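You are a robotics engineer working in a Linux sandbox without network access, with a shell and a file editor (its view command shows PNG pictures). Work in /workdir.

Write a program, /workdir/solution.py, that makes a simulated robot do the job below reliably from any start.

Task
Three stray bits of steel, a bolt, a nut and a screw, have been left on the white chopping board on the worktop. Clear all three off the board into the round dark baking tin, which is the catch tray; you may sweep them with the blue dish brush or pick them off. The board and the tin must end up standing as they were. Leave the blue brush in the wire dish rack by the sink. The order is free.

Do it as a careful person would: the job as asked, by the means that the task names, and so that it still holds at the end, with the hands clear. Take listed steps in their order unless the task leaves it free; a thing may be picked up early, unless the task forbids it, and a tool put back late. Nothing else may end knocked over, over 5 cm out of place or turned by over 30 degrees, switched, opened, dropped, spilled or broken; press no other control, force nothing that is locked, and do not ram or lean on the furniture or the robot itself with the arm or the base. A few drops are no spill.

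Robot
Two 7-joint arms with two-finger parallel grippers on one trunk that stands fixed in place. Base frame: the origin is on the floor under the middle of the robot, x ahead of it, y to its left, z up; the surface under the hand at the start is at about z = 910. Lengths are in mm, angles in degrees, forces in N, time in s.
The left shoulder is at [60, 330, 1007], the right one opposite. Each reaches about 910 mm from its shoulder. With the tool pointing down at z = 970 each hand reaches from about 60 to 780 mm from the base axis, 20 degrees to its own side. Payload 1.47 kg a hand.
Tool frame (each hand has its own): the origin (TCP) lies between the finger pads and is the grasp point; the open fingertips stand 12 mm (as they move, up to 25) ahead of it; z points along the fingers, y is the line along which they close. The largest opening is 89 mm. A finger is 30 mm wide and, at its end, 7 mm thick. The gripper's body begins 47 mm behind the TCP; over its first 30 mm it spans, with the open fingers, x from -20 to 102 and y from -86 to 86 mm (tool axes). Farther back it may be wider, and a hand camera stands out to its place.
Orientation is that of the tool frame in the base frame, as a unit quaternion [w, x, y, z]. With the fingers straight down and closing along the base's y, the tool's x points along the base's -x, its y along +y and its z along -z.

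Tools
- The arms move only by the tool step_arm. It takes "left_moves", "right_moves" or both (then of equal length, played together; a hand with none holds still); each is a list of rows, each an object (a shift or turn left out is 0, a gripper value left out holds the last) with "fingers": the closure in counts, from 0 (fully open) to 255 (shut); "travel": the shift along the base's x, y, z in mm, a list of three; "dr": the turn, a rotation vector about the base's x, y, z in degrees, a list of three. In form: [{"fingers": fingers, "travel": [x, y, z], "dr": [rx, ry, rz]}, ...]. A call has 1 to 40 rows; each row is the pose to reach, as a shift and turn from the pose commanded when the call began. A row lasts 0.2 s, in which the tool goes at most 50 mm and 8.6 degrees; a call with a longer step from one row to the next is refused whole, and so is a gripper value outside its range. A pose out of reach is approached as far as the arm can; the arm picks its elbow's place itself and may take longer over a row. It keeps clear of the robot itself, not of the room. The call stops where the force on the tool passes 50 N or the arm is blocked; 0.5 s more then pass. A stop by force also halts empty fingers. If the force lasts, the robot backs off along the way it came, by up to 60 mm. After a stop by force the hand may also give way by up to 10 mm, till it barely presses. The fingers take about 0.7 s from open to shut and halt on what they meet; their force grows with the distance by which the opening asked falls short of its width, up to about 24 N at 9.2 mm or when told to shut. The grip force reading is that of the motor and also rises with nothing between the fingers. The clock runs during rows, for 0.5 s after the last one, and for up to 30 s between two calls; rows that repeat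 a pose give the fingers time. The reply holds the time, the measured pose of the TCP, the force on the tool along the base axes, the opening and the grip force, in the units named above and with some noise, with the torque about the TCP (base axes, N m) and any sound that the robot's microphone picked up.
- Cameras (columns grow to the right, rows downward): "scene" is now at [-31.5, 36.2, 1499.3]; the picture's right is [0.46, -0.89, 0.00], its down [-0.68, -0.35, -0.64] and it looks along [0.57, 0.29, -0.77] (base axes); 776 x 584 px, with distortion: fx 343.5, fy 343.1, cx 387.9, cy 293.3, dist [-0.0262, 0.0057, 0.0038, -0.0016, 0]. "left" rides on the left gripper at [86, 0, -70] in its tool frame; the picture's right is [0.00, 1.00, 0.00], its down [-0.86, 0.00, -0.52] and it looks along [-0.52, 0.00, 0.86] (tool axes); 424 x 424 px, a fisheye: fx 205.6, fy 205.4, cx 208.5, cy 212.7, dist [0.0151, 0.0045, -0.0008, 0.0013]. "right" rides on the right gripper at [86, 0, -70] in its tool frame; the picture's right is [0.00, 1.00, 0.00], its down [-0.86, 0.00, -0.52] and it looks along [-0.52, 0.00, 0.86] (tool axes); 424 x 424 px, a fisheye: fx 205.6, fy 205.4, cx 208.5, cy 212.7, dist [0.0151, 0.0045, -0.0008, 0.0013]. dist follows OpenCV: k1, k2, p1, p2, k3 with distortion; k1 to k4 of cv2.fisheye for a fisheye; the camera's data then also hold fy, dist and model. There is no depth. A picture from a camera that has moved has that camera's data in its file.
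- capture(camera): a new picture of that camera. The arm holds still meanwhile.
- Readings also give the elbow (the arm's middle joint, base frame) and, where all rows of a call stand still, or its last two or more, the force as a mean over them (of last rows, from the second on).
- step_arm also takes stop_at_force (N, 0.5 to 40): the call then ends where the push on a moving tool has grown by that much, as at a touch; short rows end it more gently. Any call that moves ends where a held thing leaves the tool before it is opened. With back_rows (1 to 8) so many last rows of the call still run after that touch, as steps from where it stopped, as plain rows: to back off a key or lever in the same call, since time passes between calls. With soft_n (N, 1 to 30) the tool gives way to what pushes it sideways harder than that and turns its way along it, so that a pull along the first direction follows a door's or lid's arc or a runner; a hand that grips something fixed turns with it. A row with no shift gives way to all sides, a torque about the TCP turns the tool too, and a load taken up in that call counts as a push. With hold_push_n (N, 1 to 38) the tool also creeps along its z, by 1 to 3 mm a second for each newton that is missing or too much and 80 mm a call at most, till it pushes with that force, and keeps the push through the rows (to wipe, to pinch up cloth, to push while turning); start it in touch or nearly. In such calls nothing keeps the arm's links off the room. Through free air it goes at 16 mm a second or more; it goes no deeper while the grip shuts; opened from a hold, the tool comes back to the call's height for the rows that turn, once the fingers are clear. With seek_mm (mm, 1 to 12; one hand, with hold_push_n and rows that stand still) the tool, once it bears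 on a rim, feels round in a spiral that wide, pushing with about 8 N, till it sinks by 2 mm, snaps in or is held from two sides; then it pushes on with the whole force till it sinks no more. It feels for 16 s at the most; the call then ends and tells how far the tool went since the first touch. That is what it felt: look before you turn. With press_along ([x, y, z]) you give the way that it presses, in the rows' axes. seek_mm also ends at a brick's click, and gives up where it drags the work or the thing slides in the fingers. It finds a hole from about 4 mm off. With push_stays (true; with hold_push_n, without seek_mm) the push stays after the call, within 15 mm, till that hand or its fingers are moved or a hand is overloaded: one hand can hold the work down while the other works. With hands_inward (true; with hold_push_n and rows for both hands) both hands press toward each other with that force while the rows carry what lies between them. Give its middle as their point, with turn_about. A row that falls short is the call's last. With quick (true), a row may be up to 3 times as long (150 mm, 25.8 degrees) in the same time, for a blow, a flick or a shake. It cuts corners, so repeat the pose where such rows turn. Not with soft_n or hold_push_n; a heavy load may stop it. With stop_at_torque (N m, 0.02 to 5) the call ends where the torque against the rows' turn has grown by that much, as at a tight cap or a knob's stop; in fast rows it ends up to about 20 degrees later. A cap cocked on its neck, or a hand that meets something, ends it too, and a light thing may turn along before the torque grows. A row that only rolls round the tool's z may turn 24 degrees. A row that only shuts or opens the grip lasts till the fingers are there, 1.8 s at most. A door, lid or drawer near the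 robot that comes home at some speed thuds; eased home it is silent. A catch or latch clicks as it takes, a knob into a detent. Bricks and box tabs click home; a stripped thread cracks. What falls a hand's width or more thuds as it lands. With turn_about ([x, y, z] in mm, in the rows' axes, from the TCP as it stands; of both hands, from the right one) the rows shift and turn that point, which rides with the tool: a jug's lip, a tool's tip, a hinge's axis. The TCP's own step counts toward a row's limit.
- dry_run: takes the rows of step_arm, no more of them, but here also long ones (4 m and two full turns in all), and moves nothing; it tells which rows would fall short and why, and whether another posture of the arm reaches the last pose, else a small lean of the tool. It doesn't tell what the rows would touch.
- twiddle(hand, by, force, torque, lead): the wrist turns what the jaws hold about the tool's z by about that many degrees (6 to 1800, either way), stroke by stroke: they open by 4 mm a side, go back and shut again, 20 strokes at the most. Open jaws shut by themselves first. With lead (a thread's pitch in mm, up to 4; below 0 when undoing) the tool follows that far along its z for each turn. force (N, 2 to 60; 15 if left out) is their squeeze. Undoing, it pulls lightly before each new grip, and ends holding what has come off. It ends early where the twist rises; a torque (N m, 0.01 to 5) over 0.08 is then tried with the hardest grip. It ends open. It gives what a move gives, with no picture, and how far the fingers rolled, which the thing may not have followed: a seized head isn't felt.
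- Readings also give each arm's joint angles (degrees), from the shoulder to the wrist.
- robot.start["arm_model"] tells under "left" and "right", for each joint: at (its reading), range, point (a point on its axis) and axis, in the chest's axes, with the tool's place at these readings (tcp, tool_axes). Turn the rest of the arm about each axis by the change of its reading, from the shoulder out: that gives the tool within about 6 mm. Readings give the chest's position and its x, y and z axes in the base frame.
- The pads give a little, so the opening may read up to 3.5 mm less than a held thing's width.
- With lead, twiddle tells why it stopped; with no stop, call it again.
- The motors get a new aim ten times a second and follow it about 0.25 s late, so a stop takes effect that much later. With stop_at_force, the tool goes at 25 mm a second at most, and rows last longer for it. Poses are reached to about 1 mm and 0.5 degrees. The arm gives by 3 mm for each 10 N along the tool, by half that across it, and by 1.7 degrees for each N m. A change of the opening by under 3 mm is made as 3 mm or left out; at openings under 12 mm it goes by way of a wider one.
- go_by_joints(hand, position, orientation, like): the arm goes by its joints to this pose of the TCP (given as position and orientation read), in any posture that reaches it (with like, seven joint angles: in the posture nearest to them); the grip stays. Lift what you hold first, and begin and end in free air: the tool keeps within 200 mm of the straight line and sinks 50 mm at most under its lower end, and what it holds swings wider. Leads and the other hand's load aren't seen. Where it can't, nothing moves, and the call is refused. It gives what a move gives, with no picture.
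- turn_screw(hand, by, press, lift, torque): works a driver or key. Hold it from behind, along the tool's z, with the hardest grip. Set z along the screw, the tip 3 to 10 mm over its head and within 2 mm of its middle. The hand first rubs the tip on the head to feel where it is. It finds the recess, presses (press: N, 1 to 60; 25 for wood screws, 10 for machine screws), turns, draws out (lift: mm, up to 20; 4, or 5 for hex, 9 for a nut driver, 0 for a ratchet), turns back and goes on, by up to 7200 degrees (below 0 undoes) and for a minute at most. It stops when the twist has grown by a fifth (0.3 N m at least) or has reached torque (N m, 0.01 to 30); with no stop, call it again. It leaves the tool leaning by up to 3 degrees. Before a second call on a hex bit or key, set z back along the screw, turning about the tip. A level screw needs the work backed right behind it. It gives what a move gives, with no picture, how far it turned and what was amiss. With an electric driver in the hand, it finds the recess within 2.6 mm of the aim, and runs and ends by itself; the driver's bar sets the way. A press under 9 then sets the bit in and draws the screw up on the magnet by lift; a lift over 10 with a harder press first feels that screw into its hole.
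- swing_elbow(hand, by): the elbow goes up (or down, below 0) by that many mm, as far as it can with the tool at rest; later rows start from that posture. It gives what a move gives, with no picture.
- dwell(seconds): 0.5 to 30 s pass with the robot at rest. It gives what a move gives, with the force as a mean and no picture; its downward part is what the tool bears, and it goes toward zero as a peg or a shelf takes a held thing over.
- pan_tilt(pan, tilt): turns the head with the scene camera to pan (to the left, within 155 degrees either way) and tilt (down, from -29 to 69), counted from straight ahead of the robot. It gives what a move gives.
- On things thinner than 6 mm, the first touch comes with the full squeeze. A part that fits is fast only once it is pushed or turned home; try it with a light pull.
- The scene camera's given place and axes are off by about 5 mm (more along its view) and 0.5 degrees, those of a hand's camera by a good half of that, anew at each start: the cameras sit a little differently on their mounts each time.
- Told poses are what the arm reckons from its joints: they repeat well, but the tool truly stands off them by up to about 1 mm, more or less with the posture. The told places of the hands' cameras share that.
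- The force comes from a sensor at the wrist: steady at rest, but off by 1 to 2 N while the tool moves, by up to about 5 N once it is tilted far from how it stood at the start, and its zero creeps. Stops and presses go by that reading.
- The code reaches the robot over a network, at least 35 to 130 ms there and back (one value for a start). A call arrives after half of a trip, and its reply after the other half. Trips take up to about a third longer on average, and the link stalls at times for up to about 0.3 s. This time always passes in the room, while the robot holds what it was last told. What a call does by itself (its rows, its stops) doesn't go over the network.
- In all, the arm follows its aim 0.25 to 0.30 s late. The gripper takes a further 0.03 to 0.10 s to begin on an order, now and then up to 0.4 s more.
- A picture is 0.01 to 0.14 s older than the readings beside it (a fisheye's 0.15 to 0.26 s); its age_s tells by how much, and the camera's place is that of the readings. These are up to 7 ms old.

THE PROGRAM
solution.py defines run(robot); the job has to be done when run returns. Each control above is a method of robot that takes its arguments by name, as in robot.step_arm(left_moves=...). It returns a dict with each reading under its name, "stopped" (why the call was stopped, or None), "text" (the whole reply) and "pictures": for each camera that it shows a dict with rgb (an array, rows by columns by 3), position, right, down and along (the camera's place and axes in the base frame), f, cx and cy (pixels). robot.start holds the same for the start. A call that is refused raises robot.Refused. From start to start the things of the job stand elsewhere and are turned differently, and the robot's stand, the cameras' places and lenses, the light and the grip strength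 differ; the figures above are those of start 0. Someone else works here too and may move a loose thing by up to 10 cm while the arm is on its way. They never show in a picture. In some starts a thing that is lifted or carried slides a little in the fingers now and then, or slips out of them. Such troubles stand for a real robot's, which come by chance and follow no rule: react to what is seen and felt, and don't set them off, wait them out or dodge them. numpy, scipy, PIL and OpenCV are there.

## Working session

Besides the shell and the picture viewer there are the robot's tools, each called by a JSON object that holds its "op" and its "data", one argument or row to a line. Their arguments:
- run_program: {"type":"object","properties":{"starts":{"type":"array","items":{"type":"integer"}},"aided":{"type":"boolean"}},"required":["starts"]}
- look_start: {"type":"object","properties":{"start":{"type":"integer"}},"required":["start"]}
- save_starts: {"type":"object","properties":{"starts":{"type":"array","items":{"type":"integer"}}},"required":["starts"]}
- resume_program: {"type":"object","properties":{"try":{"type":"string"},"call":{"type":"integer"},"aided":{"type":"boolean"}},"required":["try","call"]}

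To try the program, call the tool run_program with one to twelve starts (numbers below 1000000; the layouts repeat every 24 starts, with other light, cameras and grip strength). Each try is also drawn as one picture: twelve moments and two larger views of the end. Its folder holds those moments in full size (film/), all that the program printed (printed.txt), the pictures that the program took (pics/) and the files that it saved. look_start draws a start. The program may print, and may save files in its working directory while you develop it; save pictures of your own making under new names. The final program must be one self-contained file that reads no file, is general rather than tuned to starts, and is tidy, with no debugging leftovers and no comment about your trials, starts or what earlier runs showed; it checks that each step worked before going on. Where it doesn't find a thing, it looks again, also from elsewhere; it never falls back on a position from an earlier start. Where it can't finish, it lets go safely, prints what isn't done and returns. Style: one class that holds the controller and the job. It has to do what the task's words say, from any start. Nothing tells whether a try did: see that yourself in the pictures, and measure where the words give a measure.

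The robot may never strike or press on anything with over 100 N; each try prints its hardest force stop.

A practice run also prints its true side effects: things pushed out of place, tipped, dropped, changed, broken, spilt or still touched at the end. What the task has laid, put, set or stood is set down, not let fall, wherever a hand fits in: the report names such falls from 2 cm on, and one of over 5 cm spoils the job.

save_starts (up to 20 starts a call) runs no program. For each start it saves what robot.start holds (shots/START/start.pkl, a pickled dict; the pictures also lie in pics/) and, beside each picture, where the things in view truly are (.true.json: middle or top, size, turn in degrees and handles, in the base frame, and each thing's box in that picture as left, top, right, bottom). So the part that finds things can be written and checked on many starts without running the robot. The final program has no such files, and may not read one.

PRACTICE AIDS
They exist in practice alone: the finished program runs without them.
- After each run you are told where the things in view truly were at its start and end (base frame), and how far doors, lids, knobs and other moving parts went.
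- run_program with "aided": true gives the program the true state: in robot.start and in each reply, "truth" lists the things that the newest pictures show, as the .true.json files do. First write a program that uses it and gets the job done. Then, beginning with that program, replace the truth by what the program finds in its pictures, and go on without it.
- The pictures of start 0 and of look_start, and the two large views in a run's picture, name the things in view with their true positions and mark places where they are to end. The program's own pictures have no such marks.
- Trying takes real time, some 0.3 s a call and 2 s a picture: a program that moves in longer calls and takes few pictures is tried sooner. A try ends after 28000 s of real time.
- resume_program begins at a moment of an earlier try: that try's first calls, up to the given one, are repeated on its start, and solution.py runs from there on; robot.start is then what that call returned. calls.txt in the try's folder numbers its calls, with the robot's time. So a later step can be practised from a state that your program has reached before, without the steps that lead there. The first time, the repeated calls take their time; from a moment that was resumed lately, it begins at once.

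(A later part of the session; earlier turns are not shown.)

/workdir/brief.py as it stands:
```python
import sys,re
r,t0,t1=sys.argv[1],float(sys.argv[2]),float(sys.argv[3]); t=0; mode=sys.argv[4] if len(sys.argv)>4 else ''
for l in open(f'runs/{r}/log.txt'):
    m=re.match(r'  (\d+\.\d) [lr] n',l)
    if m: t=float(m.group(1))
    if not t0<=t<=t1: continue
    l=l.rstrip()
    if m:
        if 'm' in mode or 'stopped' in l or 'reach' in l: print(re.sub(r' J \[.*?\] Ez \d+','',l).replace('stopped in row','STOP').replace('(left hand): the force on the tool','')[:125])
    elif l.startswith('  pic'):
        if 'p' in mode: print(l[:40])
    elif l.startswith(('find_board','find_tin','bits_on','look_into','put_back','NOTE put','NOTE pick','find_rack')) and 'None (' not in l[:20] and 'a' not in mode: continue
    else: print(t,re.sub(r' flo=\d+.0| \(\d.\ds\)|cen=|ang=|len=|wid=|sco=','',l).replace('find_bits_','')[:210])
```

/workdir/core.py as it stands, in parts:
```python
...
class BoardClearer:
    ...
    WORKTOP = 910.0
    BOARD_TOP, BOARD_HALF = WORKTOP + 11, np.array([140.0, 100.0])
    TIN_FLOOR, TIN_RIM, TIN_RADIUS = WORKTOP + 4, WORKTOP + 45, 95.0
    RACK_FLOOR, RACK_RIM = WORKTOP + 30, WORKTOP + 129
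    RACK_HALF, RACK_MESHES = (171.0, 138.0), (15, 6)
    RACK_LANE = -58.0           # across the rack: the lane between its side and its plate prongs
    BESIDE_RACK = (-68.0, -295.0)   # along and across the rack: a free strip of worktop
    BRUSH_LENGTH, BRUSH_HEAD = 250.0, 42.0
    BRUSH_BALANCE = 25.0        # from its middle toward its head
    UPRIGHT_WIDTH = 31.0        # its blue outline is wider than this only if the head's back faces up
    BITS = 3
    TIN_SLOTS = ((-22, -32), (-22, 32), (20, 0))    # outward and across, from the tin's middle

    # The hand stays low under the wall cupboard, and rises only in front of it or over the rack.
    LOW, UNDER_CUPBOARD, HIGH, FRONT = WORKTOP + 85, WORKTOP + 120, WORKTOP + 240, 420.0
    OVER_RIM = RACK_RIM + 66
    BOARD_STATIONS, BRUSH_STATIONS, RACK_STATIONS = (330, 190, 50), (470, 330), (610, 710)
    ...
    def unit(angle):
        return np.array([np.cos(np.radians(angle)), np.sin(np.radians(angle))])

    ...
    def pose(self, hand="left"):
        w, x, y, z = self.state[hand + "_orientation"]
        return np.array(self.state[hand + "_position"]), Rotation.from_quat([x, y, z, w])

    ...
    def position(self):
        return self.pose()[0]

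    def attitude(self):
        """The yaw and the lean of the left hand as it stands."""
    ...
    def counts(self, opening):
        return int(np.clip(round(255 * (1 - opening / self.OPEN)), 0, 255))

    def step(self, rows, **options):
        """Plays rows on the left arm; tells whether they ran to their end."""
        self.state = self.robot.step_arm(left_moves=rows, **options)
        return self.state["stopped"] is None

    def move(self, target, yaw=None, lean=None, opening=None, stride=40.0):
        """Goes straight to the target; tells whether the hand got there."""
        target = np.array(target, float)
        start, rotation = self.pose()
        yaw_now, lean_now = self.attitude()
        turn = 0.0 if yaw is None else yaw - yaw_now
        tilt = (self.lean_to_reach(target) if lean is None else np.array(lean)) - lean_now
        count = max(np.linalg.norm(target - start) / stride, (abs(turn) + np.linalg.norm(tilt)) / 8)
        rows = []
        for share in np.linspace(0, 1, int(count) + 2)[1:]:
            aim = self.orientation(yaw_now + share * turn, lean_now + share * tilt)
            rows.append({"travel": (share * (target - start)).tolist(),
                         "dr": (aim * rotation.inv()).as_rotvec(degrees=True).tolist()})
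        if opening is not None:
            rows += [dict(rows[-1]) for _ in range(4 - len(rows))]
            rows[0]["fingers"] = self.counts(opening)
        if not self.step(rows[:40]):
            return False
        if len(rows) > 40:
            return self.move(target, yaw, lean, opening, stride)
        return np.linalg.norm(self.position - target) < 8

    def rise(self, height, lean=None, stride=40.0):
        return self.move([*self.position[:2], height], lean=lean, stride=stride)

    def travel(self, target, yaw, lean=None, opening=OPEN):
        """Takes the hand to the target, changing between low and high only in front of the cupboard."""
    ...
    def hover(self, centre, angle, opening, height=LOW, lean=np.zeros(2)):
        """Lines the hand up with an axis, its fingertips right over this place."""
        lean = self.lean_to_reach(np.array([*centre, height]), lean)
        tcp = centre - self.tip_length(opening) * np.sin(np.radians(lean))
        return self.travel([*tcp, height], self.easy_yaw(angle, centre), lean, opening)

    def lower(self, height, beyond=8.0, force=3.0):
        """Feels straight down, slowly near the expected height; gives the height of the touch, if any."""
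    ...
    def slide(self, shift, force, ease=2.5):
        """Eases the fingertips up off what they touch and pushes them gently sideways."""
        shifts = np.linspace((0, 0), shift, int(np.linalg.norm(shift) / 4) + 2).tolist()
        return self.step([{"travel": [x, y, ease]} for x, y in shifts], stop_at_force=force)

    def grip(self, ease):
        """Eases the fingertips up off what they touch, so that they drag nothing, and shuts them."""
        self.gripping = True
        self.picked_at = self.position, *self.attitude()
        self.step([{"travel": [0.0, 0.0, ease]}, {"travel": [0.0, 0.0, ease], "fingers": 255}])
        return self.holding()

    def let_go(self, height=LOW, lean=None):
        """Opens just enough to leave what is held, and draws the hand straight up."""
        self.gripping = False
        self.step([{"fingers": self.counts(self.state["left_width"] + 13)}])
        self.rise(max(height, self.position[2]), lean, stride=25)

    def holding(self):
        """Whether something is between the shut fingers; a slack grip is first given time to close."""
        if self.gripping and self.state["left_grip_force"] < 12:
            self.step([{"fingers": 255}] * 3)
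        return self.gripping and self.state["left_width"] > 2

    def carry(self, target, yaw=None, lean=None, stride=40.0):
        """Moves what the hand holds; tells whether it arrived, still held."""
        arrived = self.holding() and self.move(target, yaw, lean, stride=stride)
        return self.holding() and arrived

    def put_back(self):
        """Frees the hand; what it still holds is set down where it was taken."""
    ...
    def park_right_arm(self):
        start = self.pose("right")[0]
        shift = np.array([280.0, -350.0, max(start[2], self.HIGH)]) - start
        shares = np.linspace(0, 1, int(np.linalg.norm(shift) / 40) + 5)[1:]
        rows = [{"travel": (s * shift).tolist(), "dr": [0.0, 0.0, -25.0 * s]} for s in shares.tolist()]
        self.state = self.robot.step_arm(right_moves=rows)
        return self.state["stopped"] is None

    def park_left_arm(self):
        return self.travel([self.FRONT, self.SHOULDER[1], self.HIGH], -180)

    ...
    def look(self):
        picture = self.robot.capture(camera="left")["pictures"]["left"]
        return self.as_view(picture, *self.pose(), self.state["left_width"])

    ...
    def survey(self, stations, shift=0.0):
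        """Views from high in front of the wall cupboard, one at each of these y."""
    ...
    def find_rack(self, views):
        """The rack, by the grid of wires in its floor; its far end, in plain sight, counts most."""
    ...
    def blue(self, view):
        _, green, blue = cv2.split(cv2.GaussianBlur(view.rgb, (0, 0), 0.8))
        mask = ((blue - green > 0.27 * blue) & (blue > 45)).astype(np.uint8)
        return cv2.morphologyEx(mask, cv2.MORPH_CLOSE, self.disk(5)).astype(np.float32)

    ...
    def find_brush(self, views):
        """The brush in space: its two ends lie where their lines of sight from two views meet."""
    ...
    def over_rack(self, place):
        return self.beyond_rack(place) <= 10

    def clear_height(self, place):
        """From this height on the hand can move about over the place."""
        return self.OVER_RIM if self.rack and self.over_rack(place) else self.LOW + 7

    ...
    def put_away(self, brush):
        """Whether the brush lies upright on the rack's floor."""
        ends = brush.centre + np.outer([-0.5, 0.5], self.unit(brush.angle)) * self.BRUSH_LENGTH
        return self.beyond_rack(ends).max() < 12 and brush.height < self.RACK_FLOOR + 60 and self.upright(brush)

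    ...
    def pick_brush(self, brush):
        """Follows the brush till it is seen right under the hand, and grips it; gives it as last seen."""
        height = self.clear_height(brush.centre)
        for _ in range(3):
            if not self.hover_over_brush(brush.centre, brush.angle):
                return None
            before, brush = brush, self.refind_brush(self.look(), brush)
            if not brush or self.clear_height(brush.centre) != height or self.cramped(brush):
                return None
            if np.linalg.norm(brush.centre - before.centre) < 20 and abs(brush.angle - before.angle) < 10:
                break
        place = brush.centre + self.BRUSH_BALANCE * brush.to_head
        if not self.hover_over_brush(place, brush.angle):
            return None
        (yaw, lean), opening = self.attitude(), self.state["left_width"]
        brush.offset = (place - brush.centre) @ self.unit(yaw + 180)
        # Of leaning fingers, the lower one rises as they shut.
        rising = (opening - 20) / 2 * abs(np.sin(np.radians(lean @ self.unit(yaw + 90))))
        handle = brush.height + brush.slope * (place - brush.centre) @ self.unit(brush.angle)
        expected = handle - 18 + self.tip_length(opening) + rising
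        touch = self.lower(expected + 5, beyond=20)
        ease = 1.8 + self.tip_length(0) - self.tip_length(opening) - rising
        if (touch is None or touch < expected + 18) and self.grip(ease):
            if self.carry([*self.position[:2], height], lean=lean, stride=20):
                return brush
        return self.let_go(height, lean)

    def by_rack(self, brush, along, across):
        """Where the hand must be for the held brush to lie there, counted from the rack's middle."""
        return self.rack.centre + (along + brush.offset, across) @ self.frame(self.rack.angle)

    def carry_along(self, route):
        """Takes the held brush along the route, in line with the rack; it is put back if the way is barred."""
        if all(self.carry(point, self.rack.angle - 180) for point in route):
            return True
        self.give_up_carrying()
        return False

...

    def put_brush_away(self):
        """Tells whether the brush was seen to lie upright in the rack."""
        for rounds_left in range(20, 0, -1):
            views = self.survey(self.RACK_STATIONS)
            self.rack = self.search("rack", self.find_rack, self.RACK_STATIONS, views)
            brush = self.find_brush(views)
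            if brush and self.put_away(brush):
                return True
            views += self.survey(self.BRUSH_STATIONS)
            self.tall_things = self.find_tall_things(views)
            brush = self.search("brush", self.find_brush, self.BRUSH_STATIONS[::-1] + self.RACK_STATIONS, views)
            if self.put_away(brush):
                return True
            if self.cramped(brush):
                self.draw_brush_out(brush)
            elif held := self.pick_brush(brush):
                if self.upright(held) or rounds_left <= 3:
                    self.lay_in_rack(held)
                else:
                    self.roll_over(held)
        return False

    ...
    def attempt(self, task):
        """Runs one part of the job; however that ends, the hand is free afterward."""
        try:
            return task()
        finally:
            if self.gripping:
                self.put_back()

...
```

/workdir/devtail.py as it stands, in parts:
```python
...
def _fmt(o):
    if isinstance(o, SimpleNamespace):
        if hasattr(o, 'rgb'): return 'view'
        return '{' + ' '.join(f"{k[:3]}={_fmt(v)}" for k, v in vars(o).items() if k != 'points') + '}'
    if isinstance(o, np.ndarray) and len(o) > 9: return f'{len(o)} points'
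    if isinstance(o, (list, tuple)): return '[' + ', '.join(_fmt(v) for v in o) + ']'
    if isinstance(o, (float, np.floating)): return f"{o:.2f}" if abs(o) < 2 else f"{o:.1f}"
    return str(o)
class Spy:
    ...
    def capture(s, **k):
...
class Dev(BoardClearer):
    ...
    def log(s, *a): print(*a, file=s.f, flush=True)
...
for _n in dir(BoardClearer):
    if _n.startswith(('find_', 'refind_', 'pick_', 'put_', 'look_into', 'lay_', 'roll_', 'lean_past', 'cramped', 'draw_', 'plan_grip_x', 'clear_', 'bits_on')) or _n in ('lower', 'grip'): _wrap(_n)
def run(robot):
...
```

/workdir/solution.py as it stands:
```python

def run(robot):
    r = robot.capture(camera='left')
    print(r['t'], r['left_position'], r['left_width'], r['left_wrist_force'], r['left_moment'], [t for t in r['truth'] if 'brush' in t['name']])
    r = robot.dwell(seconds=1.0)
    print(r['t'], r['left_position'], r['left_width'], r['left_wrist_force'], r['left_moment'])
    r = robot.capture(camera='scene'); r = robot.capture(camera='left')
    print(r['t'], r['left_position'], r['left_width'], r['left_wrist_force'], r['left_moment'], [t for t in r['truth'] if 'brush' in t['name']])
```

View /workdir/viz/a.png

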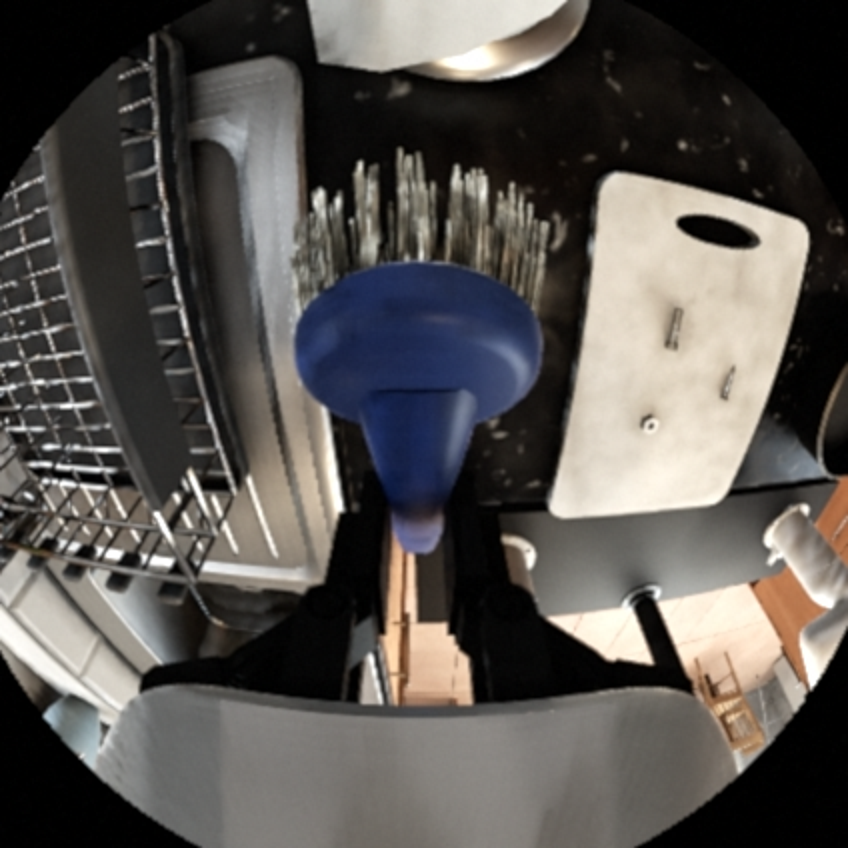

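View /workdir/runs/034_start34/film.png

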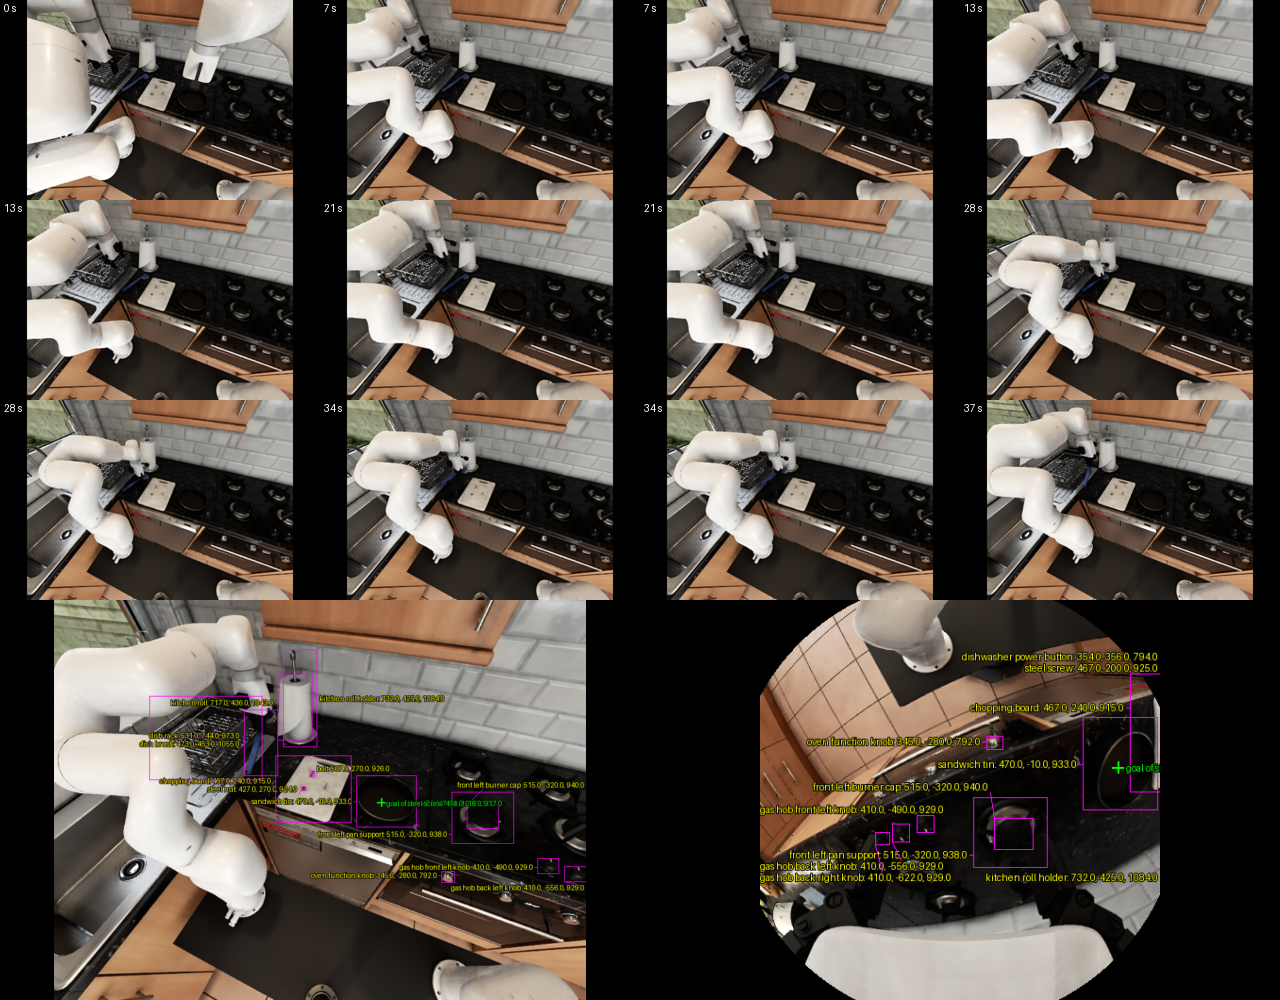

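```bash
cd /workdir && python brief.py 033_start4 28 330 m | grep -v "find_tall\|lean_past\|cramped\|lower ->\|w 88\.\|w 5[01]\.\|find_brush\|NOTE\|refind" | cut -c1-150 | head -110
```

```text
  30.4 l n2 [446.8, 459.7, 936.2] F [0.3, -0.2, -0.2] w 15.8 27.9
30.4 grip -> True
  32.0 l n4 [447.2, 459.5, 1002.4] F [0.0, -0.2, 0.1] w 0.0 19.9 STOP 4 (left hand): the held thing left the tool; the comman
  33.0 l n1 [447.2, 459.5, 1002.2] F [0.1, -0.2, 0.0] w 12.9 0.0
  33.8 l n1 [447.2, 459.5, 1002.3] F [0.0, -0.4, 0.0] w 12.9 0.1
33.8 pick_brush -> None
40.5    MOVED dish brush [474.0, 446.0, 930.0] [474.0, 422.0, 930.0] 173.0 0
42.0 put_away -> False
46.7 put_away -> False
46.7 clear_height -> 1002.0
46.7 clear_height -> 1002.0
54.5 clear_height -> 1002.0
54.5 clear_height -> 1002.0
  63.7 l n2 [445.5, 430.4, 936.6] F [-0.5, -0.4, 1.7] w 16.5 28.5
63.7 grip -> True
  65.2 l n4 [446.1, 430.6, 1003.1] F [0.1, -0.4, -0.2] w 7.9 3.1
  65.6 l n3 [445.9, 430.4, 1002.6] F [0.0, -0.4, -0.2] w 0.0 22.6 STOP 1 (left hand): the held thing left the tool; the comma
  66.6 l n1 [445.7, 430.6, 1002.5] F [0.1, -0.3, -0.2] w 12.9 0.0
  67.4 l n1 [445.7, 430.6, 1002.5] F [0.2, -0.3, -0.2] w 12.9 0.1
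67.4 pick_brush -> None
73.7    MOVED dish brush [474.0, 422.0, 930.0] [493.0, 436.0, 930.0] 167.0 0
75.2 put_away -> False
80.0 put_away -> False
80.0 clear_height -> 1002.0
80.0 clear_height -> 1002.0
87.9    MOVED dish brush [493.0, 436.0, 930.0] [452.0, 404.0, 930.0] 171.0 0
87.9 pick_brush -> None
96.2 put_away -> False
100.9 put_away -> False
100.9 clear_height -> 1002.0
100.9 clear_height -> 1002.0
108.7 clear_height -> 1002.0
108.7 clear_height -> 1002.0
  117.8 l n2 [424.6, 412.7, 936.9] F [-0.4, -0.3, 0.9] w 16.5 27.8
117.8 grip -> True
  119.2 l n4 [423.8, 412.6, 1001.7] F [0.1, -0.4, -1.0] w 16.5 27.6
119.2 pick_brush -> {[448.4 408.7] 170.2 255.7 37.8 hei=934.0 slo=0.00 to_=[-1.   0.2] off=-25.0}
  120.3 l n2 [445.9, 455.9, 995.6] F [0.3, -0.4, -0.5] w 16.5 27.8
  121.8 l n3 [444.3, 454.7, 1104.3] F [0.1, -0.2, -0.1] w 0.0 22.5 STOP 3 (left hand): the held thing left the tool; the comm
  122.6 l n1 [444.4, 454.5, 1105.6] F [0.1, -0.3, -0.2] w 0.0 23.0
  123.6 l n1 [444.4, 454.5, 1105.5] F [0.0, -0.1, -0.2] w 12.9 0.0
  124.4 l n1 [444.4, 454.5, 1105.5] F [-0.1, -0.1, -0.2] w 12.9 0.0
124.4 put_back -> None
124.4 lay_in_rack -> None
127.6    MOVED dish brush [452.0, 404.0, 930.0] [542.0, 374.0, 930.0] -135.0 129
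127.6    MOVED kitchen roll [695.0, 436.0, 1043.0] [702.0, 437.0, 1043.0] -94.0 0
129.2 put_away -> False
134.1 put_away -> False
134.1 clear_height -> 1002.0
134.1 clear_height -> 1002.0
  135.9 l n4 [420.3, 330.8, 1150.3] F [0.2, 0.0, 0.0] w 45.9 0.1
  137.3 l n4 [420.3, 394.4, 1149.7] F [0.1, -0.3, -0.1] w 45.9 0.1
  138.7 l n4 [419.7, 393.4, 1002.5] F [-0.1, -0.1, 0.1] w 45.9 0.0
  140.4 l n4 [542.9, 394.3, 1001.1] F [0.2, -0.7, -0.6] w 45.9 0.1
140.4 clear_height -> 1002.0
140.4 clear_height -> 1002.0
  148.5 l n2 [530.1, 359.4, 947.2] F [0.0, -0.1, -0.1] w 16.5 27.7
148.5 grip -> True
  149.8 l n3 [530.1, 359.4, 1001.5] F [0.2, -0.1, -1.0] w 16.5 28.1
149.8 pick_brush -> {[545.6 378.7] 52.8 236.4 22.1 hei=937.8 slo=0.00 to_=[-0.6 -0.8] off=-25.0}
  151.9 l n7 [444.9, 454.7, 1002.5] F [0.1, -0.2, -0.8] w 16.5 27.9
  152.8 l n1 [444.6, 454.9, 994.8] F [0.2, 0.0, -1.0] w 16.5 27.7
  154.8 l n7 [445.8, 455.4, 994.8] F [-0.4, 0.9, -1.0] w 16.5 27.7
  157.1 l n4 [444.8, 455.0, 953.2] F [-0.4, 1.0, 0.7] w 15.8 27.8
  160.0 l n15 [445.6, 455.1, 939.3] F [-0.2, 0.6, 0.4] w 15.2 28.0 STOP 12  changed by as much as was asked; the commanded po
  161.2 l n1 [445.8, 455.1, 939.8] F [0.4, 1.4, 1.4] w 42.2 0.0
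  163.1 l n6 [445.5, 424.0, 978.2] F [-0.5, 0.6, -0.6] w 41.9 0.1
  164.7 l n5 [445.4, 423.8, 1005.2] F [0.1, -0.2, 0.1] w 41.9 0.1
164.7 roll_over -> None
171.1    MOVED dish brush [542.0, 374.0, 930.0] [466.0, 469.0, 922.0] 159.0 142
172.8 put_away -> False
177.6 put_away -> False
177.6 clear_height -> 1002.0
177.6 clear_height -> 1002.0
185.6 clear_height -> 1002.0
185.6 clear_height -> 1002.0
  193.9 l n2 [452.0, 471.4, 937.1] F [0.4, -0.1, 0.8] w 17.5 28.4
193.9 grip -> True
  195.2 l n4 [451.2, 471.4, 1000.5] F [-0.1, -0.1, -0.2] w 0.0 23.1 STOP 4 (left hand): the held thing left the tool; the com
  196.2 l n1 [451.5, 471.4, 1000.4] F [0.2, 0.1, -0.1] w 12.9 0.1
  197.0 l n1 [451.6, 471.0, 1002.1] F [0.1, -0.1, -0.4] w 12.9 0.0
197.0 pick_brush -> None
203.6    MOVED dish brush [466.0, 469.0, 922.0] [462.0, 449.0, 923.0] 168.0 138
205.2 put_away -> False
209.8 put_away -> False
209.8 clear_height -> 1002.0
209.8 clear_height -> 1002.0
217.9 clear_height -> 1002.0
217.9 clear_height -> 1002.0
  226.3 l n2 [445.9, 460.6, 936.8] F [0.4, 0.2, -0.1] w 17.2 28.1
226.3 grip -> True
  227.8 l n4 [446.4, 460.9, 1002.1] F [0.3, -0.1, -1.1] w 17.2 28.0
227.8 pick_brush -> {[470.3 452.3] 161.0 240.8 23.4 hei=925.6 slo=0.00 to_=[-0.9  0.3] off=-25.0}
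  229.0 l n3 [444.9, 453.3, 1001.9] F [0.3, -0.1, -0.8] w 17.2 27.8
  229.9 l n1 [445.0, 453.0, 994.7] F [0.3, 0.0, -0.8] w 16.8 28.2
  231.9 l n7 [445.2, 452.6, 995.6] F [-0.1, 0.8, -1.5] w 16.8 28.1
  234.2 l n4 [444.8, 452.6, 952.3] F [-0.1, 0.8, -0.9] w 16.8 28.1
  236.9 l n15 [444.7, 452.2, 941.6] F [-0.2, 0.7, 0.2] w 16.5 27.7 STOP 10  changed by as much as was asked; the commanded po
  238.3 l n1 [444.9, 452.0, 942.1] F [0.3, 1.1, 1.5] w 42.9 0.0
  240.1 l n6 [445.0, 421.8, 981.1] F [0.0, 0.8, -0.4] w 42.2 0.1
  241.9 l n5 [444.8, 421.5, 1004.8] F [0.0, 0.1, -0.4] w 42.2 0.1
241.9 roll_over -> None
248.5    MOVED dish brush [462.0, 449.0, 923.0] [462.0, 455.0, 927.0] 178.0 96
250.0 put_away -> False
254.7 put_away -> False
254.7 clear_height -> 1002.0
254.7 clear_height -> 1002.0
262.8 clear_height -> 1002.0
262.8 clear_height -> 1002.0
  271.8 l n2 [437.9, 466.8, 937.3] F [0.0, -0.1, 0.0] w 12.9 28.1
```

```bash
cd /workdir && python - <<'E'
import glob,re
from collections import defaultdict
tab=defaultdict(list)
for r in sorted(glob.glob('runs/*/log.txt')):
    name=r.split('/')[1]; n=int(name.split('start')[1]); run=int(name[:3])
    if run in (10,11,12,13,14,15) or 20<=run<=28: continue
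    L=open(r).read().split('\n'); ev=[]; w=None; gb=gs=0
    for i,l in enumerate(L):
        m=re.match(r'  (\d+\.\d) l n\d+ \[(.*?)\] F \[.*?\] w (\S+) (\S+)',l)
        if l.startswith('grip -> True'):
            w=pw; kind='B' if w>14.8 or 'brush' in ''.join(x[:20] for x in L[i:i+6]) else 's'
            ev.append(kind)
        if m:
            pw=float(m.group(3))
            if 'left the tool' in l and ev: ev[-1]+='!%d'%float(m.group(2).split(',')[2])
    tab[n%24].append(f"{run}/{n}:"+','.join(ev))
for k in sorted(tab): print(k,'  '.join(tab[k]))
E
```

```text
0 6/24:s,s,s,B  16/48:B!998,B!1001,B,s,s!994,s,s  18/72:B,s,s,s  18/96:B,s,s,s
1 7/25:s,s,s  9/49:s,s,s,B  16/73:B,s,s,s  18/97:B,s,s,s  32/1:B,B,B,B,B,B,B,B,B,B,B,B,B,B,B,B,B,B,B,B,B
2 6/26:s,s,s,B  8/2:s,s!995,s,B!1001  9/2:s,s,s,B  16/50:B!1059,s,s,s  18/74:B,s,s,s  18/98:B!1105,s,s,s  32/2:B,B,B,B,B,B,B,B,B,B,B,B,B,B,B,B  33/98:B,s,s!995,s,s
3 8/27:s,s,s,B  9/51:s,s,s!995,s,B  16/75:B,s,B,s  18/99:B!1010,s,s,s  33/3:B,s,s,s
4 8/28:s!995,s,s,s,B  9/52:s,B,s,B  16/76:B,s,s!996,s,s!995,s!995,s  18/100:B,s,s,s  32/4:B,B,B!997,B,B,B,B!1093,B,B,B,B!1105,B,B,B,B!1001,B,B,B  33/28:B!1001,B,s,s,s  33/4:B!1002,B!1002,B!1104,B,B!1000,B,B,B!1105,s,B,s  33/76:B,s,s,s
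5 7/29:s,s,s  9/53:s,s,s,B  16/77:B,s,B,s  18/101:B,s,s,s
6 8/30:s,B,s,B  9/54:s,s,s,B  16/78:B!1002,B,s,s,s  18/102:B,s,s,s
7 8/31:s,s,s,B,B,B,B,B,B,B,B  9/31:s,s,s,B  16/79:B,s,s,s  18/103:B,s,s,s  29/55:  30/55:B,B,B,B,B  31/55:B,B,B
8 7/32:s,s,s  16/80:B,s,B,s  18/104:B,s,s,s  32/8:B,B,B,B,B,B,B,B,B,B,B,B,B,B,B,B,B,B
9 8/33:s,s,s,B  17/81:s,s,s,B,B,s
10 8/34:s,s,s,B!1058  17/82:s,s!995,s,s,s!995,B,s  33/34:B!1059,s,s,s
11 7/35:s,s,s  18/83:B,s,s,s
12 8/36:s,s,s,B  17/84:s,s,s,B,B,s
13 9/37:s,s,s,B  16/61:B,s,s,s  17/85:s,s,s,s,B,s
15 33/15:B,s,s,s
20 33/20:B,s,s,s
```

```bash
cd /workdir && cat > devcom.py <<'E'

def run(robot):
    d = Dev(robot); d.park_right_arm()
    views = d.survey(d.RACK_STATIONS); d.rack = d.find_rack(views); views += d.survey(d.BRUSH_STATIONS)
    def read(n=12):
        out = []
        for _ in range(n):
            r = robot.dwell(seconds=0.5); out.append([*r['left_wrist_force'], *r['left_moment']])
        return np.array(out)
    np.set_printoptions(precision=4, suppress=True)
    for off in (-50, 0, 15, 30, 55):
        d.robot.capture(camera='left'); t = d.T['dish brush']; u = d.unit(t['yaw'])
        d.hover(np.array(t['centre'][:2]) + off * u, t['yaw'], 40)
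        d.lower(936); d.rise(950); a = read(); d.lower(936); d.grip(3); d.rise(950); b = read()
        d.robot.capture(camera='left'); t = d.T['dish brush']
        diff = b.mean(0) - a.mean(0)
        print(off, 'true off', round(float((d.position[:2] - t['centre'][:2]) @ u), 1), 'w', d.state['left_width'], 'dF', diff[2].round(3), 'dM', (diff[3:5] @ d.unit(t['yaw'] + 90)).round(4), 'sd', b.std(0)[[2, 4]], t['tilt'], t['centre'])
        d.lower(938); d.let_go()
    # push the rack's side with shut fingers
    d.travel([d.rack.centre[0], d.rack.centre[1] - 190, 1160], -180, opening=0); d.rise(1045)
    for k in range(8):
        d.step([{'travel': [0, 5.0 * (i + 1), 0]} for i in range(1 if k else 6)])
        print(d.position, d.state['left_wrist_force'], d.state['left_moment'])
    d.move(d.position + [0, -30, 0]); d.rise(1160); print(d.rack.centre, d.find_rack(d.survey(d.RACK_STATIONS)))
E
cat core.py devtail.py devcom.py > solution.py
```

```text
(no output)
```

{"op": "run_program", "data": {
  "starts": [1],
  "aided": true
}}

```text
start 1: the program ran to its end; ended at 264 s after 220 calls; force stops 0; side effects: none; picture: runs/035_start1/film.png
truly, at the start (base frame, mm): bolt middle [600.0, 254.0, 926.0], turned -90.0 degrees; sandwich tin middle [475.0, -7.0, 933.0], turned 6.0 degrees; steel nut middle [520.0, 254.0, 924.0], turned -90.0 degrees; steel screw middle [560.0, 184.0, 925.0], turned -90.0 degrees; dish brush middle [545.0, 424.0, 930.0], turned -151.0 degrees; dish rack top [590.0, 730.0, 941.0], turned 0.0 degrees; dishwasher start button middle [404.0, 95.0, 794.0], slid to -0.0 (shut 0.0, open 3.0); chopping board middle [560.0, 224.0, 915.0], turned 0.0 degrees; dishwasher programme button middle [404.0, 151.0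, 794.0], slid to -0.0 (shut 0.0, open 3.0)
truly, at the end (base frame, mm): bolt middle [600.0, 254.0, 926.0], turned -90.0 degrees; sandwich tin middle [475.0, -7.0, 933.0], turned 6.0 degrees; steel nut middle [520.0, 254.0, 924.0], turned -90.0 degrees; steel screw middle [560.0, 184.0, 925.0], turned -90.0 degrees; dish brush middle [548.0, 423.0, 930.0], turned -151.0 degrees; dish rack top [601.0, 751.0, 941.0], turned 1.0 degrees; dish rack middle [590.0, 815.0, 973.0], turned 1.0 degrees; tap lever middle [405.0, 950.0, 992.0], turned to 0.0 degrees (shut 0.0, open 60.0); tap spout middle [289.0, 955.0, 1185.0], turned to 0.0 degrees (shut 0.0, open 100.0); gas hob front left knob middle [460.0, -440.0, 929.0], turned to 0.0 degrees (shut 0.0, open 160.0); gas hob back left knob middle [460.0, -506.0, 929.0], turned to 0.0 degrees (shut 0.0, open 160.0); gas hob back right knob middle [460.0, -572.0, 929.0], turned to 0.0 degrees (shut 0.0, open 160.0); front left burner cap middle [565.0, -270.0, 940.0], turned -90.0 degrees; front left pan support middle [565.0, -270.0, 938.0], turned -90.0 degrees; oven temperature knob middle [395.0, -405.0, 792.0], turned to 0.0 degrees (shut 0.0, open 260.0); gas hob front right knob middle [460.0, -638.0, 929.0], turned to 0.0 degrees (shut 0.0, open 160.0)
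truly, parts that move: dishwasher start button slides from 0 (shut) to 3 (open) mm: -0 at the start, -0 to -0 on the way, -0 at the end; dishwasher programme button slides from 0 (shut) to 3 (open) mm: -0 at the start, -0 to -0 on the way, -0 at the end; gas hob front left knob turns from 0 (shut) to 160 (open) degrees: 0 at the start, 0 to 0 on the way, 0 at the end; gas hob back left knob turns from 0 (shut) to 160 (open) degrees: 0 at the start, 0 to 0 on the way, 0 at the end; gas hob back right knob turns from 0 (shut) to 160 (open) degrees: 0 at the start, 0 to 0 on the way, 0 at the end; oven temperature knob turns from 0 (shut) to 260 (open) degrees: 0 at the start, 0 to 0 on the way, 0 at the end; gas hob front right knob turns from 0 (shut) to 160 (open) degrees: 0 at the start, 0 to 0 on the way, 0 at the end; oven function knob turns from 0 (shut) to 180 (open) degrees: 0 at the start, 0 to 0 on the way, 0 at the end
-50 true off -50.2 w 24.9 dF -0.742 dM 0.0727 sd [0.085  0.0144] 0 [545.0, 424.0, 943.0]
0 true off 0.4 w 19.9 dF -0.775 dM 0.0058 sd [0.0759 0.0155] 0 [545.0, 423.0, 942.0]
15 true off 14.6 w 18.4 dF -0.725 dM 0.0047 sd [0.0759 0.0121] 0 [546.0, 424.0, 941.0]
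30 true off 30.1 w 16.3 dF -0.892 dM 0.0068 sd [0.0759 0.0095] 2 [547.0, 423.0, 941.0]
55 true off 55.6 w 18.8 dF -0.533 dM -0.0143 sd [0.1213 0.0201] 4 [547.0, 423.0, 941.0]
[ 589.7  631.7 1047.6] [-0.1, -3.4, 1.1] [-0.03, -0.02, 0.0]
[ 588.9  637.3 1047.8] [-0.2, -3.1, 0.9] [-0.04, -0.01, 0.0]
[ 589.6  640.7 1047.9] [0.1, -4.9, 2.0] [-0.03, -0.03, 0.0]
[ 591.5  642.6 1048.1] [2.7, -8.2, 1.3] [-0.1, -0.02, 0.02]
[ 593.5  644.5 1047.7] [3.4, -11.1, 1.6] [-0.15, -0.04, 0.04]
[ 595.2  647.1 1047.6] [6.1, -14.7, 0.6] [-0.18, -0.01, 0.02]
[ 596.4  648.9 1047.9] [7.6, -16.9, 1.6] [-0.24, -0.13, 0.02]
[ 598.7  651.  1048.1] [9.6, -20.7, 1.4] [-0.22, -0.15, 0.01]
[588. 794.] namespace(centre=array([600., 816.]), angle=1)
```

```bash
cd /workdir && cat > devcom.py <<'E'

def run(robot):
    d = Dev(robot); d.park_right_arm()
    def tb(): d.robot.capture(camera='left'); return d.T['dish brush']
    d.survey([330]); tin = np.array(d.T['sandwich tin']['centre'][:2]); print(d.T['sandwich tin'])
    lo, hi = 0, 40
    for _ in range(5):
        s = (lo + hi) / 2
        t = tb(); u = d.unit(t['yaw']); c = np.array(t['centre'][:2])
        d.hover(c + (s - 24) * u, t['yaw'], 40); d.lower(936); d.grip(3); d.rise(1010); home = d.picked_at
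        d.move([tin[0] + 93 + 24, tin[1], 1010], -180); z = d.lower(975, beyond=20, force=1.5); t0 = tb()
        d.step([{'fingers': d.counts(d.state['left_width'] + 7)}] * 4); t1 = tb()
        off = tin[0] + 93 - t0['centre'][0]
        drop = t1['handles'][0][2] - t0['handles'][0][2]
        print('support', -off, 'z', z, t0['centre'], t0['handles'], t0['tilt'], '->', t1['centre'], t1['handles'], t1['tilt'])
        if drop < 0: hi = s
        else: lo = s
        d.step([{'fingers': 255}] * 3); d.rise(1030); d.move([*home[0][:2], 1030], home[1]); d.lower(938); d.let_go()
E
cat core.py devtail.py devcom.py > solution.py
```

```text
(no output)
```

{"op": "run_program", "data": {
  "starts": [1],
  "aided": true
}}

```text
start 1: the program ran to its end; ended at 182 s after 101 calls; force stops 0; side effects: none; picture: runs/036_start1/film.png
truly, at the start (base frame, mm): bolt middle [600.0, 254.0, 926.0], turned -90.0 degrees; sandwich tin middle [475.0, -7.0, 933.0], turned 6.0 degrees; steel nut middle [520.0, 254.0, 924.0], turned -90.0 degrees; steel screw middle [560.0, 184.0, 925.0], turned -90.0 degrees; dish brush middle [545.0, 424.0, 930.0], turned -151.0 degrees; dish rack top [590.0, 730.0, 941.0], turned 0.0 degrees; dishwasher start button middle [404.0, 95.0, 794.0], slid to -0.0 (shut 0.0, open 3.0); chopping board middle [560.0, 224.0, 915.0], turned 0.0 degrees; dishwasher programme button middle [404.0, 151.0, 794.0], slid to -0.0 (shut 0.0, open 3.0)
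truly, at the end (base frame, mm): bolt middle [600.0, 254.0, 926.0], turned -90.0 degrees; sandwich tin middle [475.0, -7.0, 933.0], turned 6.0 degrees; steel nut middle [520.0, 254.0, 924.0], turned -90.0 degrees; steel screw middle [560.0, 184.0, 925.0], turned -90.0 degrees; dish brush middle [561.0, 425.0, 930.0], turned -153.0 degrees; chopping board middle [560.0, 224.0, 915.0], turned 0.0 degrees; dishwasher power button middle [404.0, 406.0, 794.0], slid to -0.0 (shut 0.0, open 3.0); kitchen roll middle [810.0, 420.0, 1043.0], turned -90.0 degrees; kitchen roll holder middle [825.0, 409.0, 1084.0], turned -90.0 degrees; gas hob front left knob middle [460.0, -440.0, 929.0], turned to 0.0 degrees (shut 0.0, open 160.0); gas hob back left knob middle [460.0, -506.0, 929.0], turned to 0.0 degrees (shut 0.0, open 160.0); dish rack middle [581.0, 794.0, 973.0], turned 0.0 degrees; dishwasher programme button middle [404.0, 151.0, 794.0], slid to -0.0 (shut 0.0, open 3.0); gas hob back right knob middle [460.0, -572.0, 929.0], turned to 0.0 degrees (shut 0.0, open 160.0); front left burner cap middle [565.0, -270.0, 940.0], turned -90.0 degrees; front left pan support middle [565.0, -270.0, 938.0], turned -90.0 degrees
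truly, parts that move: dishwasher start button slides from 0 (shut) to 3 (open) mm: -0 at the start, -0 to -0 on the way, -0 at the end; dishwasher programme button slides from 0 (shut) to 3 (open) mm: -0 at the start, -0 to -0 on the way, -0 at the end; gas hob front left knob turns from 0 (shut) to 160 (open) degrees: 0 at the start, 0 to 0 on the way, 0 at the end; gas hob back left knob turns from 0 (shut) to 160 (open) degrees: 0 at the start, 0 to 0 on the way, 0 at the end; gas hob back right knob turns from 0 (shut) to 160 (open) degrees: 0 at the start, 0 to 0 on the way, 0 at the end; oven temperature knob turns from 0 (shut) to 260 (open) degrees: 0 at the start, 0 to 0 on the way, 0 at the end; gas hob front right knob turns from 0 (shut) to 160 (open) degrees: 0 at the start, 0 to 0 on the way, 0 at the end; oven function knob turns from 0 (shut) to 180 (open) degrees: 0 at the start, 0 to 0 on the way, 0 at the end
{'name': 'sandwich tin', 'centre': [475.0, -7.0, 933.0], 'size': [190.0, 185.0, 45.0], 'yaw': 6.0, 'tilt': 0, 'foot_top_z': [910.0, 955.0]}
support 21.0 z 960.3 [589.0, -8.0, 952.0] [[654.0, -8.0, 946.0]] 1 -> [589.0, -8.0, 958.0] [[653.0, -12.0, 967.0]] 15
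support 32.0 z 958.5 [600.0, -8.0, 950.0] [[665.0, -7.0, 944.0]] 1 -> [608.0, -9.0, 943.0] [[672.0, -7.0, 929.0]] 7
support 27.0 z 959.1 [595.0, -8.0, 951.0] [[660.0, -7.0, 945.0]] 4 -> [595.0, -8.0, 956.0] [[660.0, -7.0, 962.0]] 12
support 29.0 z 959.6 [597.0, -8.0, 951.0] [[662.0, -7.0, 945.0]] 3 -> [597.0, -8.0, 953.0] [[662.0, -7.0, 953.0]] 6
support 29.0 z 958.4 [597.0, -8.0, 951.0] [[662.0, -7.0, 944.0]] 4 -> [597.0, -8.0, 948.0] [[661.0, -7.0, 937.0]] 6
```

```bash
cd /workdir && python - <<'E'
s=open('core.py').read()
def rep(a,b):
    global s
    assert s.count(a)==1,(s.count(a),a)
    s=s.replace(a,b)
rep("BRUSH_BALANCE = 25.0","BRUSH_BALANCE = 28.0")
rep("def move(self, target, yaw=None, lean=None, opening=None, stride=40.0):","def move(self, target, yaw=None, lean=None, opening=None, stride=40.0, **options):")
rep('''        if not self.step(rows[:40]):
            return False
        if len(rows) > 40:
            return self.move(target, yaw, lean, opening, stride)''','''        if not self.step(rows[:40], **options):
            return False
        if len(rows) > 40:
            return self.move(target, yaw, lean, opening, stride, **options)''')
rep('''    def carry(self, target, yaw=None, lean=None, stride=40.0):
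        """Moves what the hand holds; tells whether it arrived, still held."""
        arrived = self.holding() and self.move(target, yaw, lean, stride=stride)''','''    def carry(self, target, yaw=None, lean=None, **options):
        """Moves what the hand holds; tells whether it arrived, still held."""
        arrived = self.holding() and self.move(target, yaw, lean, **options)''')
rep('''        if (touch is None or touch < expected + 18) and self.grip(ease):
            if self.carry(''','''        if (touch is None or touch < expected + 18) and self.grip(ease):
            brush.as_gripped = self.blue(self.look())
            if self.carry(''')
a=s.index("    def carry_along(self, route):"); b=s.index("    def put_brush_away(self):")
s=s[:a]+'''    def sits_as_gripped(self, brush):
        """Whether the hand's camera still sees the held brush as it did right after the grip."""
        masks = [self.blue(self.look()), brush.as_gripped]
        return self.holding() and np.min(masks, axis=0).sum() > 0.75 * np.max(masks, axis=0).sum()

    def carry_brush(self, brush, route):
        """Takes the held brush along the route, in line with the rack, and feels its way over the rim.

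        Tells whether it arrived; if it slides in the fingers or its way is barred, it is set down early.
        """
        for point in route:
            start = self.position
            over_rim = self.over_rack(start[:2]) != self.over_rack(point[:2])
            caution = {"stride": 12.0, "stop_at_force": 3.5} if over_rim else {}
            if not (self.sits_as_gripped(brush) and self.carry(point, self.rack.angle - 180, **caution)):
                self.carry(start, lean=self.attitude()[1])
                self.set_brush_down(brush)
                return False
        return True

    def set_brush_down(self, brush):
        """Lowers the brush where it is and lets go; it is put back if the floor is not where it should be."""
        place, lean = self.position[:2], self.attitude()[1]
        level = (self.RACK_FLOOR if self.over_rack(place) else self.WORKTOP) + 27
        if self.holding():
            touch = self.lower(level, beyond=12, force=5.0)
            if touch is None or touch > level + 30:
                if self.sits_as_gripped(brush):
                    self.rise(self.clear_height(place))
                    return self.put_back()
                if touch and self.holding():
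                    self.swing_level(brush, level)
        self.let_go(self.clear_height(place), lean)

    def swing_level(self, brush, level):
        """Stands the low end of a steeply hanging brush where it is to lie, and swings the hand down round it."""
        hang = self.position[2] - level
        head_up = 1 if hang > self.BRUSH_LENGTH / 2 - 15 else -1
        radius = max(hang, self.BRUSH_LENGTH / 2 + head_up * self.BRUSH_BALANCE)
        away = head_up * np.sign(brush.offset) * self.unit(self.attitude()[0] + 180)
        arc = radius * np.array([[*np.cos(angle) * away, np.sin(angle)]
                                 for angle in np.linspace(np.arcsin(hang / radius), 0.2, 20)])
        self.slide(0.85 * (arc[0, :2] - radius * away), force=4.0, ease=10.0)
        self.lower(level + hang)
        self.step([{"travel": shift} for shift in (arc - arc[0]).tolist()], stop_at_force=12.0)
        self.lower(level, beyond=12, force=5.0)

    def lay_in_rack(self, brush):
        """Carries the brush low to the rack, lifts it over the side and sets it down along the free lane."""
        spot, beside = self.by_rack(brush, 0, self.RACK_LANE), self.by_rack(brush, *self.BESIDE_RACK)
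        route = [[*beside, self.LOW], [*beside, self.OVER_RIM]] if self.position[2] < self.RACK_RIM else []
        if self.carry_brush(brush, [*route, [*spot, self.OVER_RIM]]):
            self.set_brush_down(brush)

    def roll_over(self, brush):
        """Sets a tipped brush down with the hand leaning far over; a few rolls bring it onto its bristles."""
        beside, toward_rack = self.by_rack(brush, *self.BESIDE_RACK), self.unit(self.rack.angle + 90)
        lean = (65 if self.state["left_width"] < 14.5 else 38) * toward_rack
        yaw = self.rack.angle - 180 + 12 * np.sign(brush.offset)     # its neck is bent by as much
        if self.carry_brush(brush, [[*beside, self.position[2]], [*beside, self.LOW]]):
            if self.carry([*beside, self.LOW], yaw, lean):
                self.lower(self.WORKTOP + 36, beyond=15, force=4.0)
            self.gripping = False
            self.step([{"fingers": self.counts(42)}])
            self.move(self.position + self.pose()[1].apply([0, 0, -50]), lean=lean, stride=10)
            self.rise(self.LOW + 10)

'''+s[b:]
open('core.py','w').write(s)
E
sed -i "s/isinstance(o, np.ndarray) and len(o) > 9: return f'{len(o)} points'/isinstance(o, np.ndarray) and len(o) > 9: return f'{len(o)}p'/; s/'lean_past', 'cramped'/'set_', 'swing_', 'cramped'/; s/or _n in ('lower', 'grip')/and _n != 'clear_height' and _n != 'put_away' or _n in ('lower', 'grip')/" devtail.py
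cat > devcycle.py <<'E'

CYCLES = 5
def tb(d):
    t = d.T['dish brush']; return f"({t['centre'][0]-d.rack.centre[0]:.0f},{t['centre'][1]-d.rack.centre[1]:.0f},{t['centre'][2]:.0f})y{t['yaw']:.0f}T{t['tilt']}"
def sits(s, b):
    m = [s.blue(s.look()), b.as_gripped]; iou = np.min(m, axis=0).sum() / np.max(m, axis=0).sum()
    t = s.T['dish brush']; s.log('IOU', iou, t)
    s.story.append(f"{iou*100:.0f}" + (f"[T{t['tilt']} dz{t['centre'][2]-s.position[2]:.0f} z{s.position[2]:.0f} w{s.state['left_width']:.0f}]" if iou < 0.85 else ''))
    return s.holding() and iou > 0.75
Dev.sits_as_gripped = sits
def _tell(name, before='', after=False):
    f = getattr(Dev, name)
    def g(s, *a, **k):
        s.story.append(before); r = f(s, *a, **k)
        if after: s.robot.capture(camera='left'); s.story.append('>' + tb(s))
        return r
    setattr(Dev, name, g)
_tell('swing_level', 'SWING'); _tell('roll_over', 'roll'); _tell('draw_brush_out', 'rake'); _tell('put_back', 'PUTBACK'); _tell('set_brush_down', 'down', True)
_note = Dev.note
def note(s, t):
    _note(s, t)
    if t.startswith('STOP'): s.story.append(('SLIP' if 'left the tool' in t else 'STOP') + t[4:t.index(']') + 1].replace('t=', '@'))
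Dev.note = note
def run(robot):
    d = Dev(robot); d.story = []
    d.park_right_arm()
    for k in range(CYCLES):
        d.story = [f"t{d.state['t']:.0f}"]
        ok = d.attempt(d.put_brush_away)
        print(*d.story, '=>', ok, tb(d))
        if not ok or k == CYCLES - 1: break
        d.story = ['  out']
        for _ in range(3):
            b = d.find_brush(d.survey(d.RACK_STATIONS))
            if not b or not d.put_away(b): break
            b = d.pick_brush(b)
            if b and d.carry_brush(b, [[*d.by_rack(b, -55, -310), d.OVER_RIM]]): d.set_brush_down(b); break
        print(*d.story)
    d.park_left_arm()
E
cat core.py devtail.py devcycle.py > solution.py
```

```text
(no output)
```

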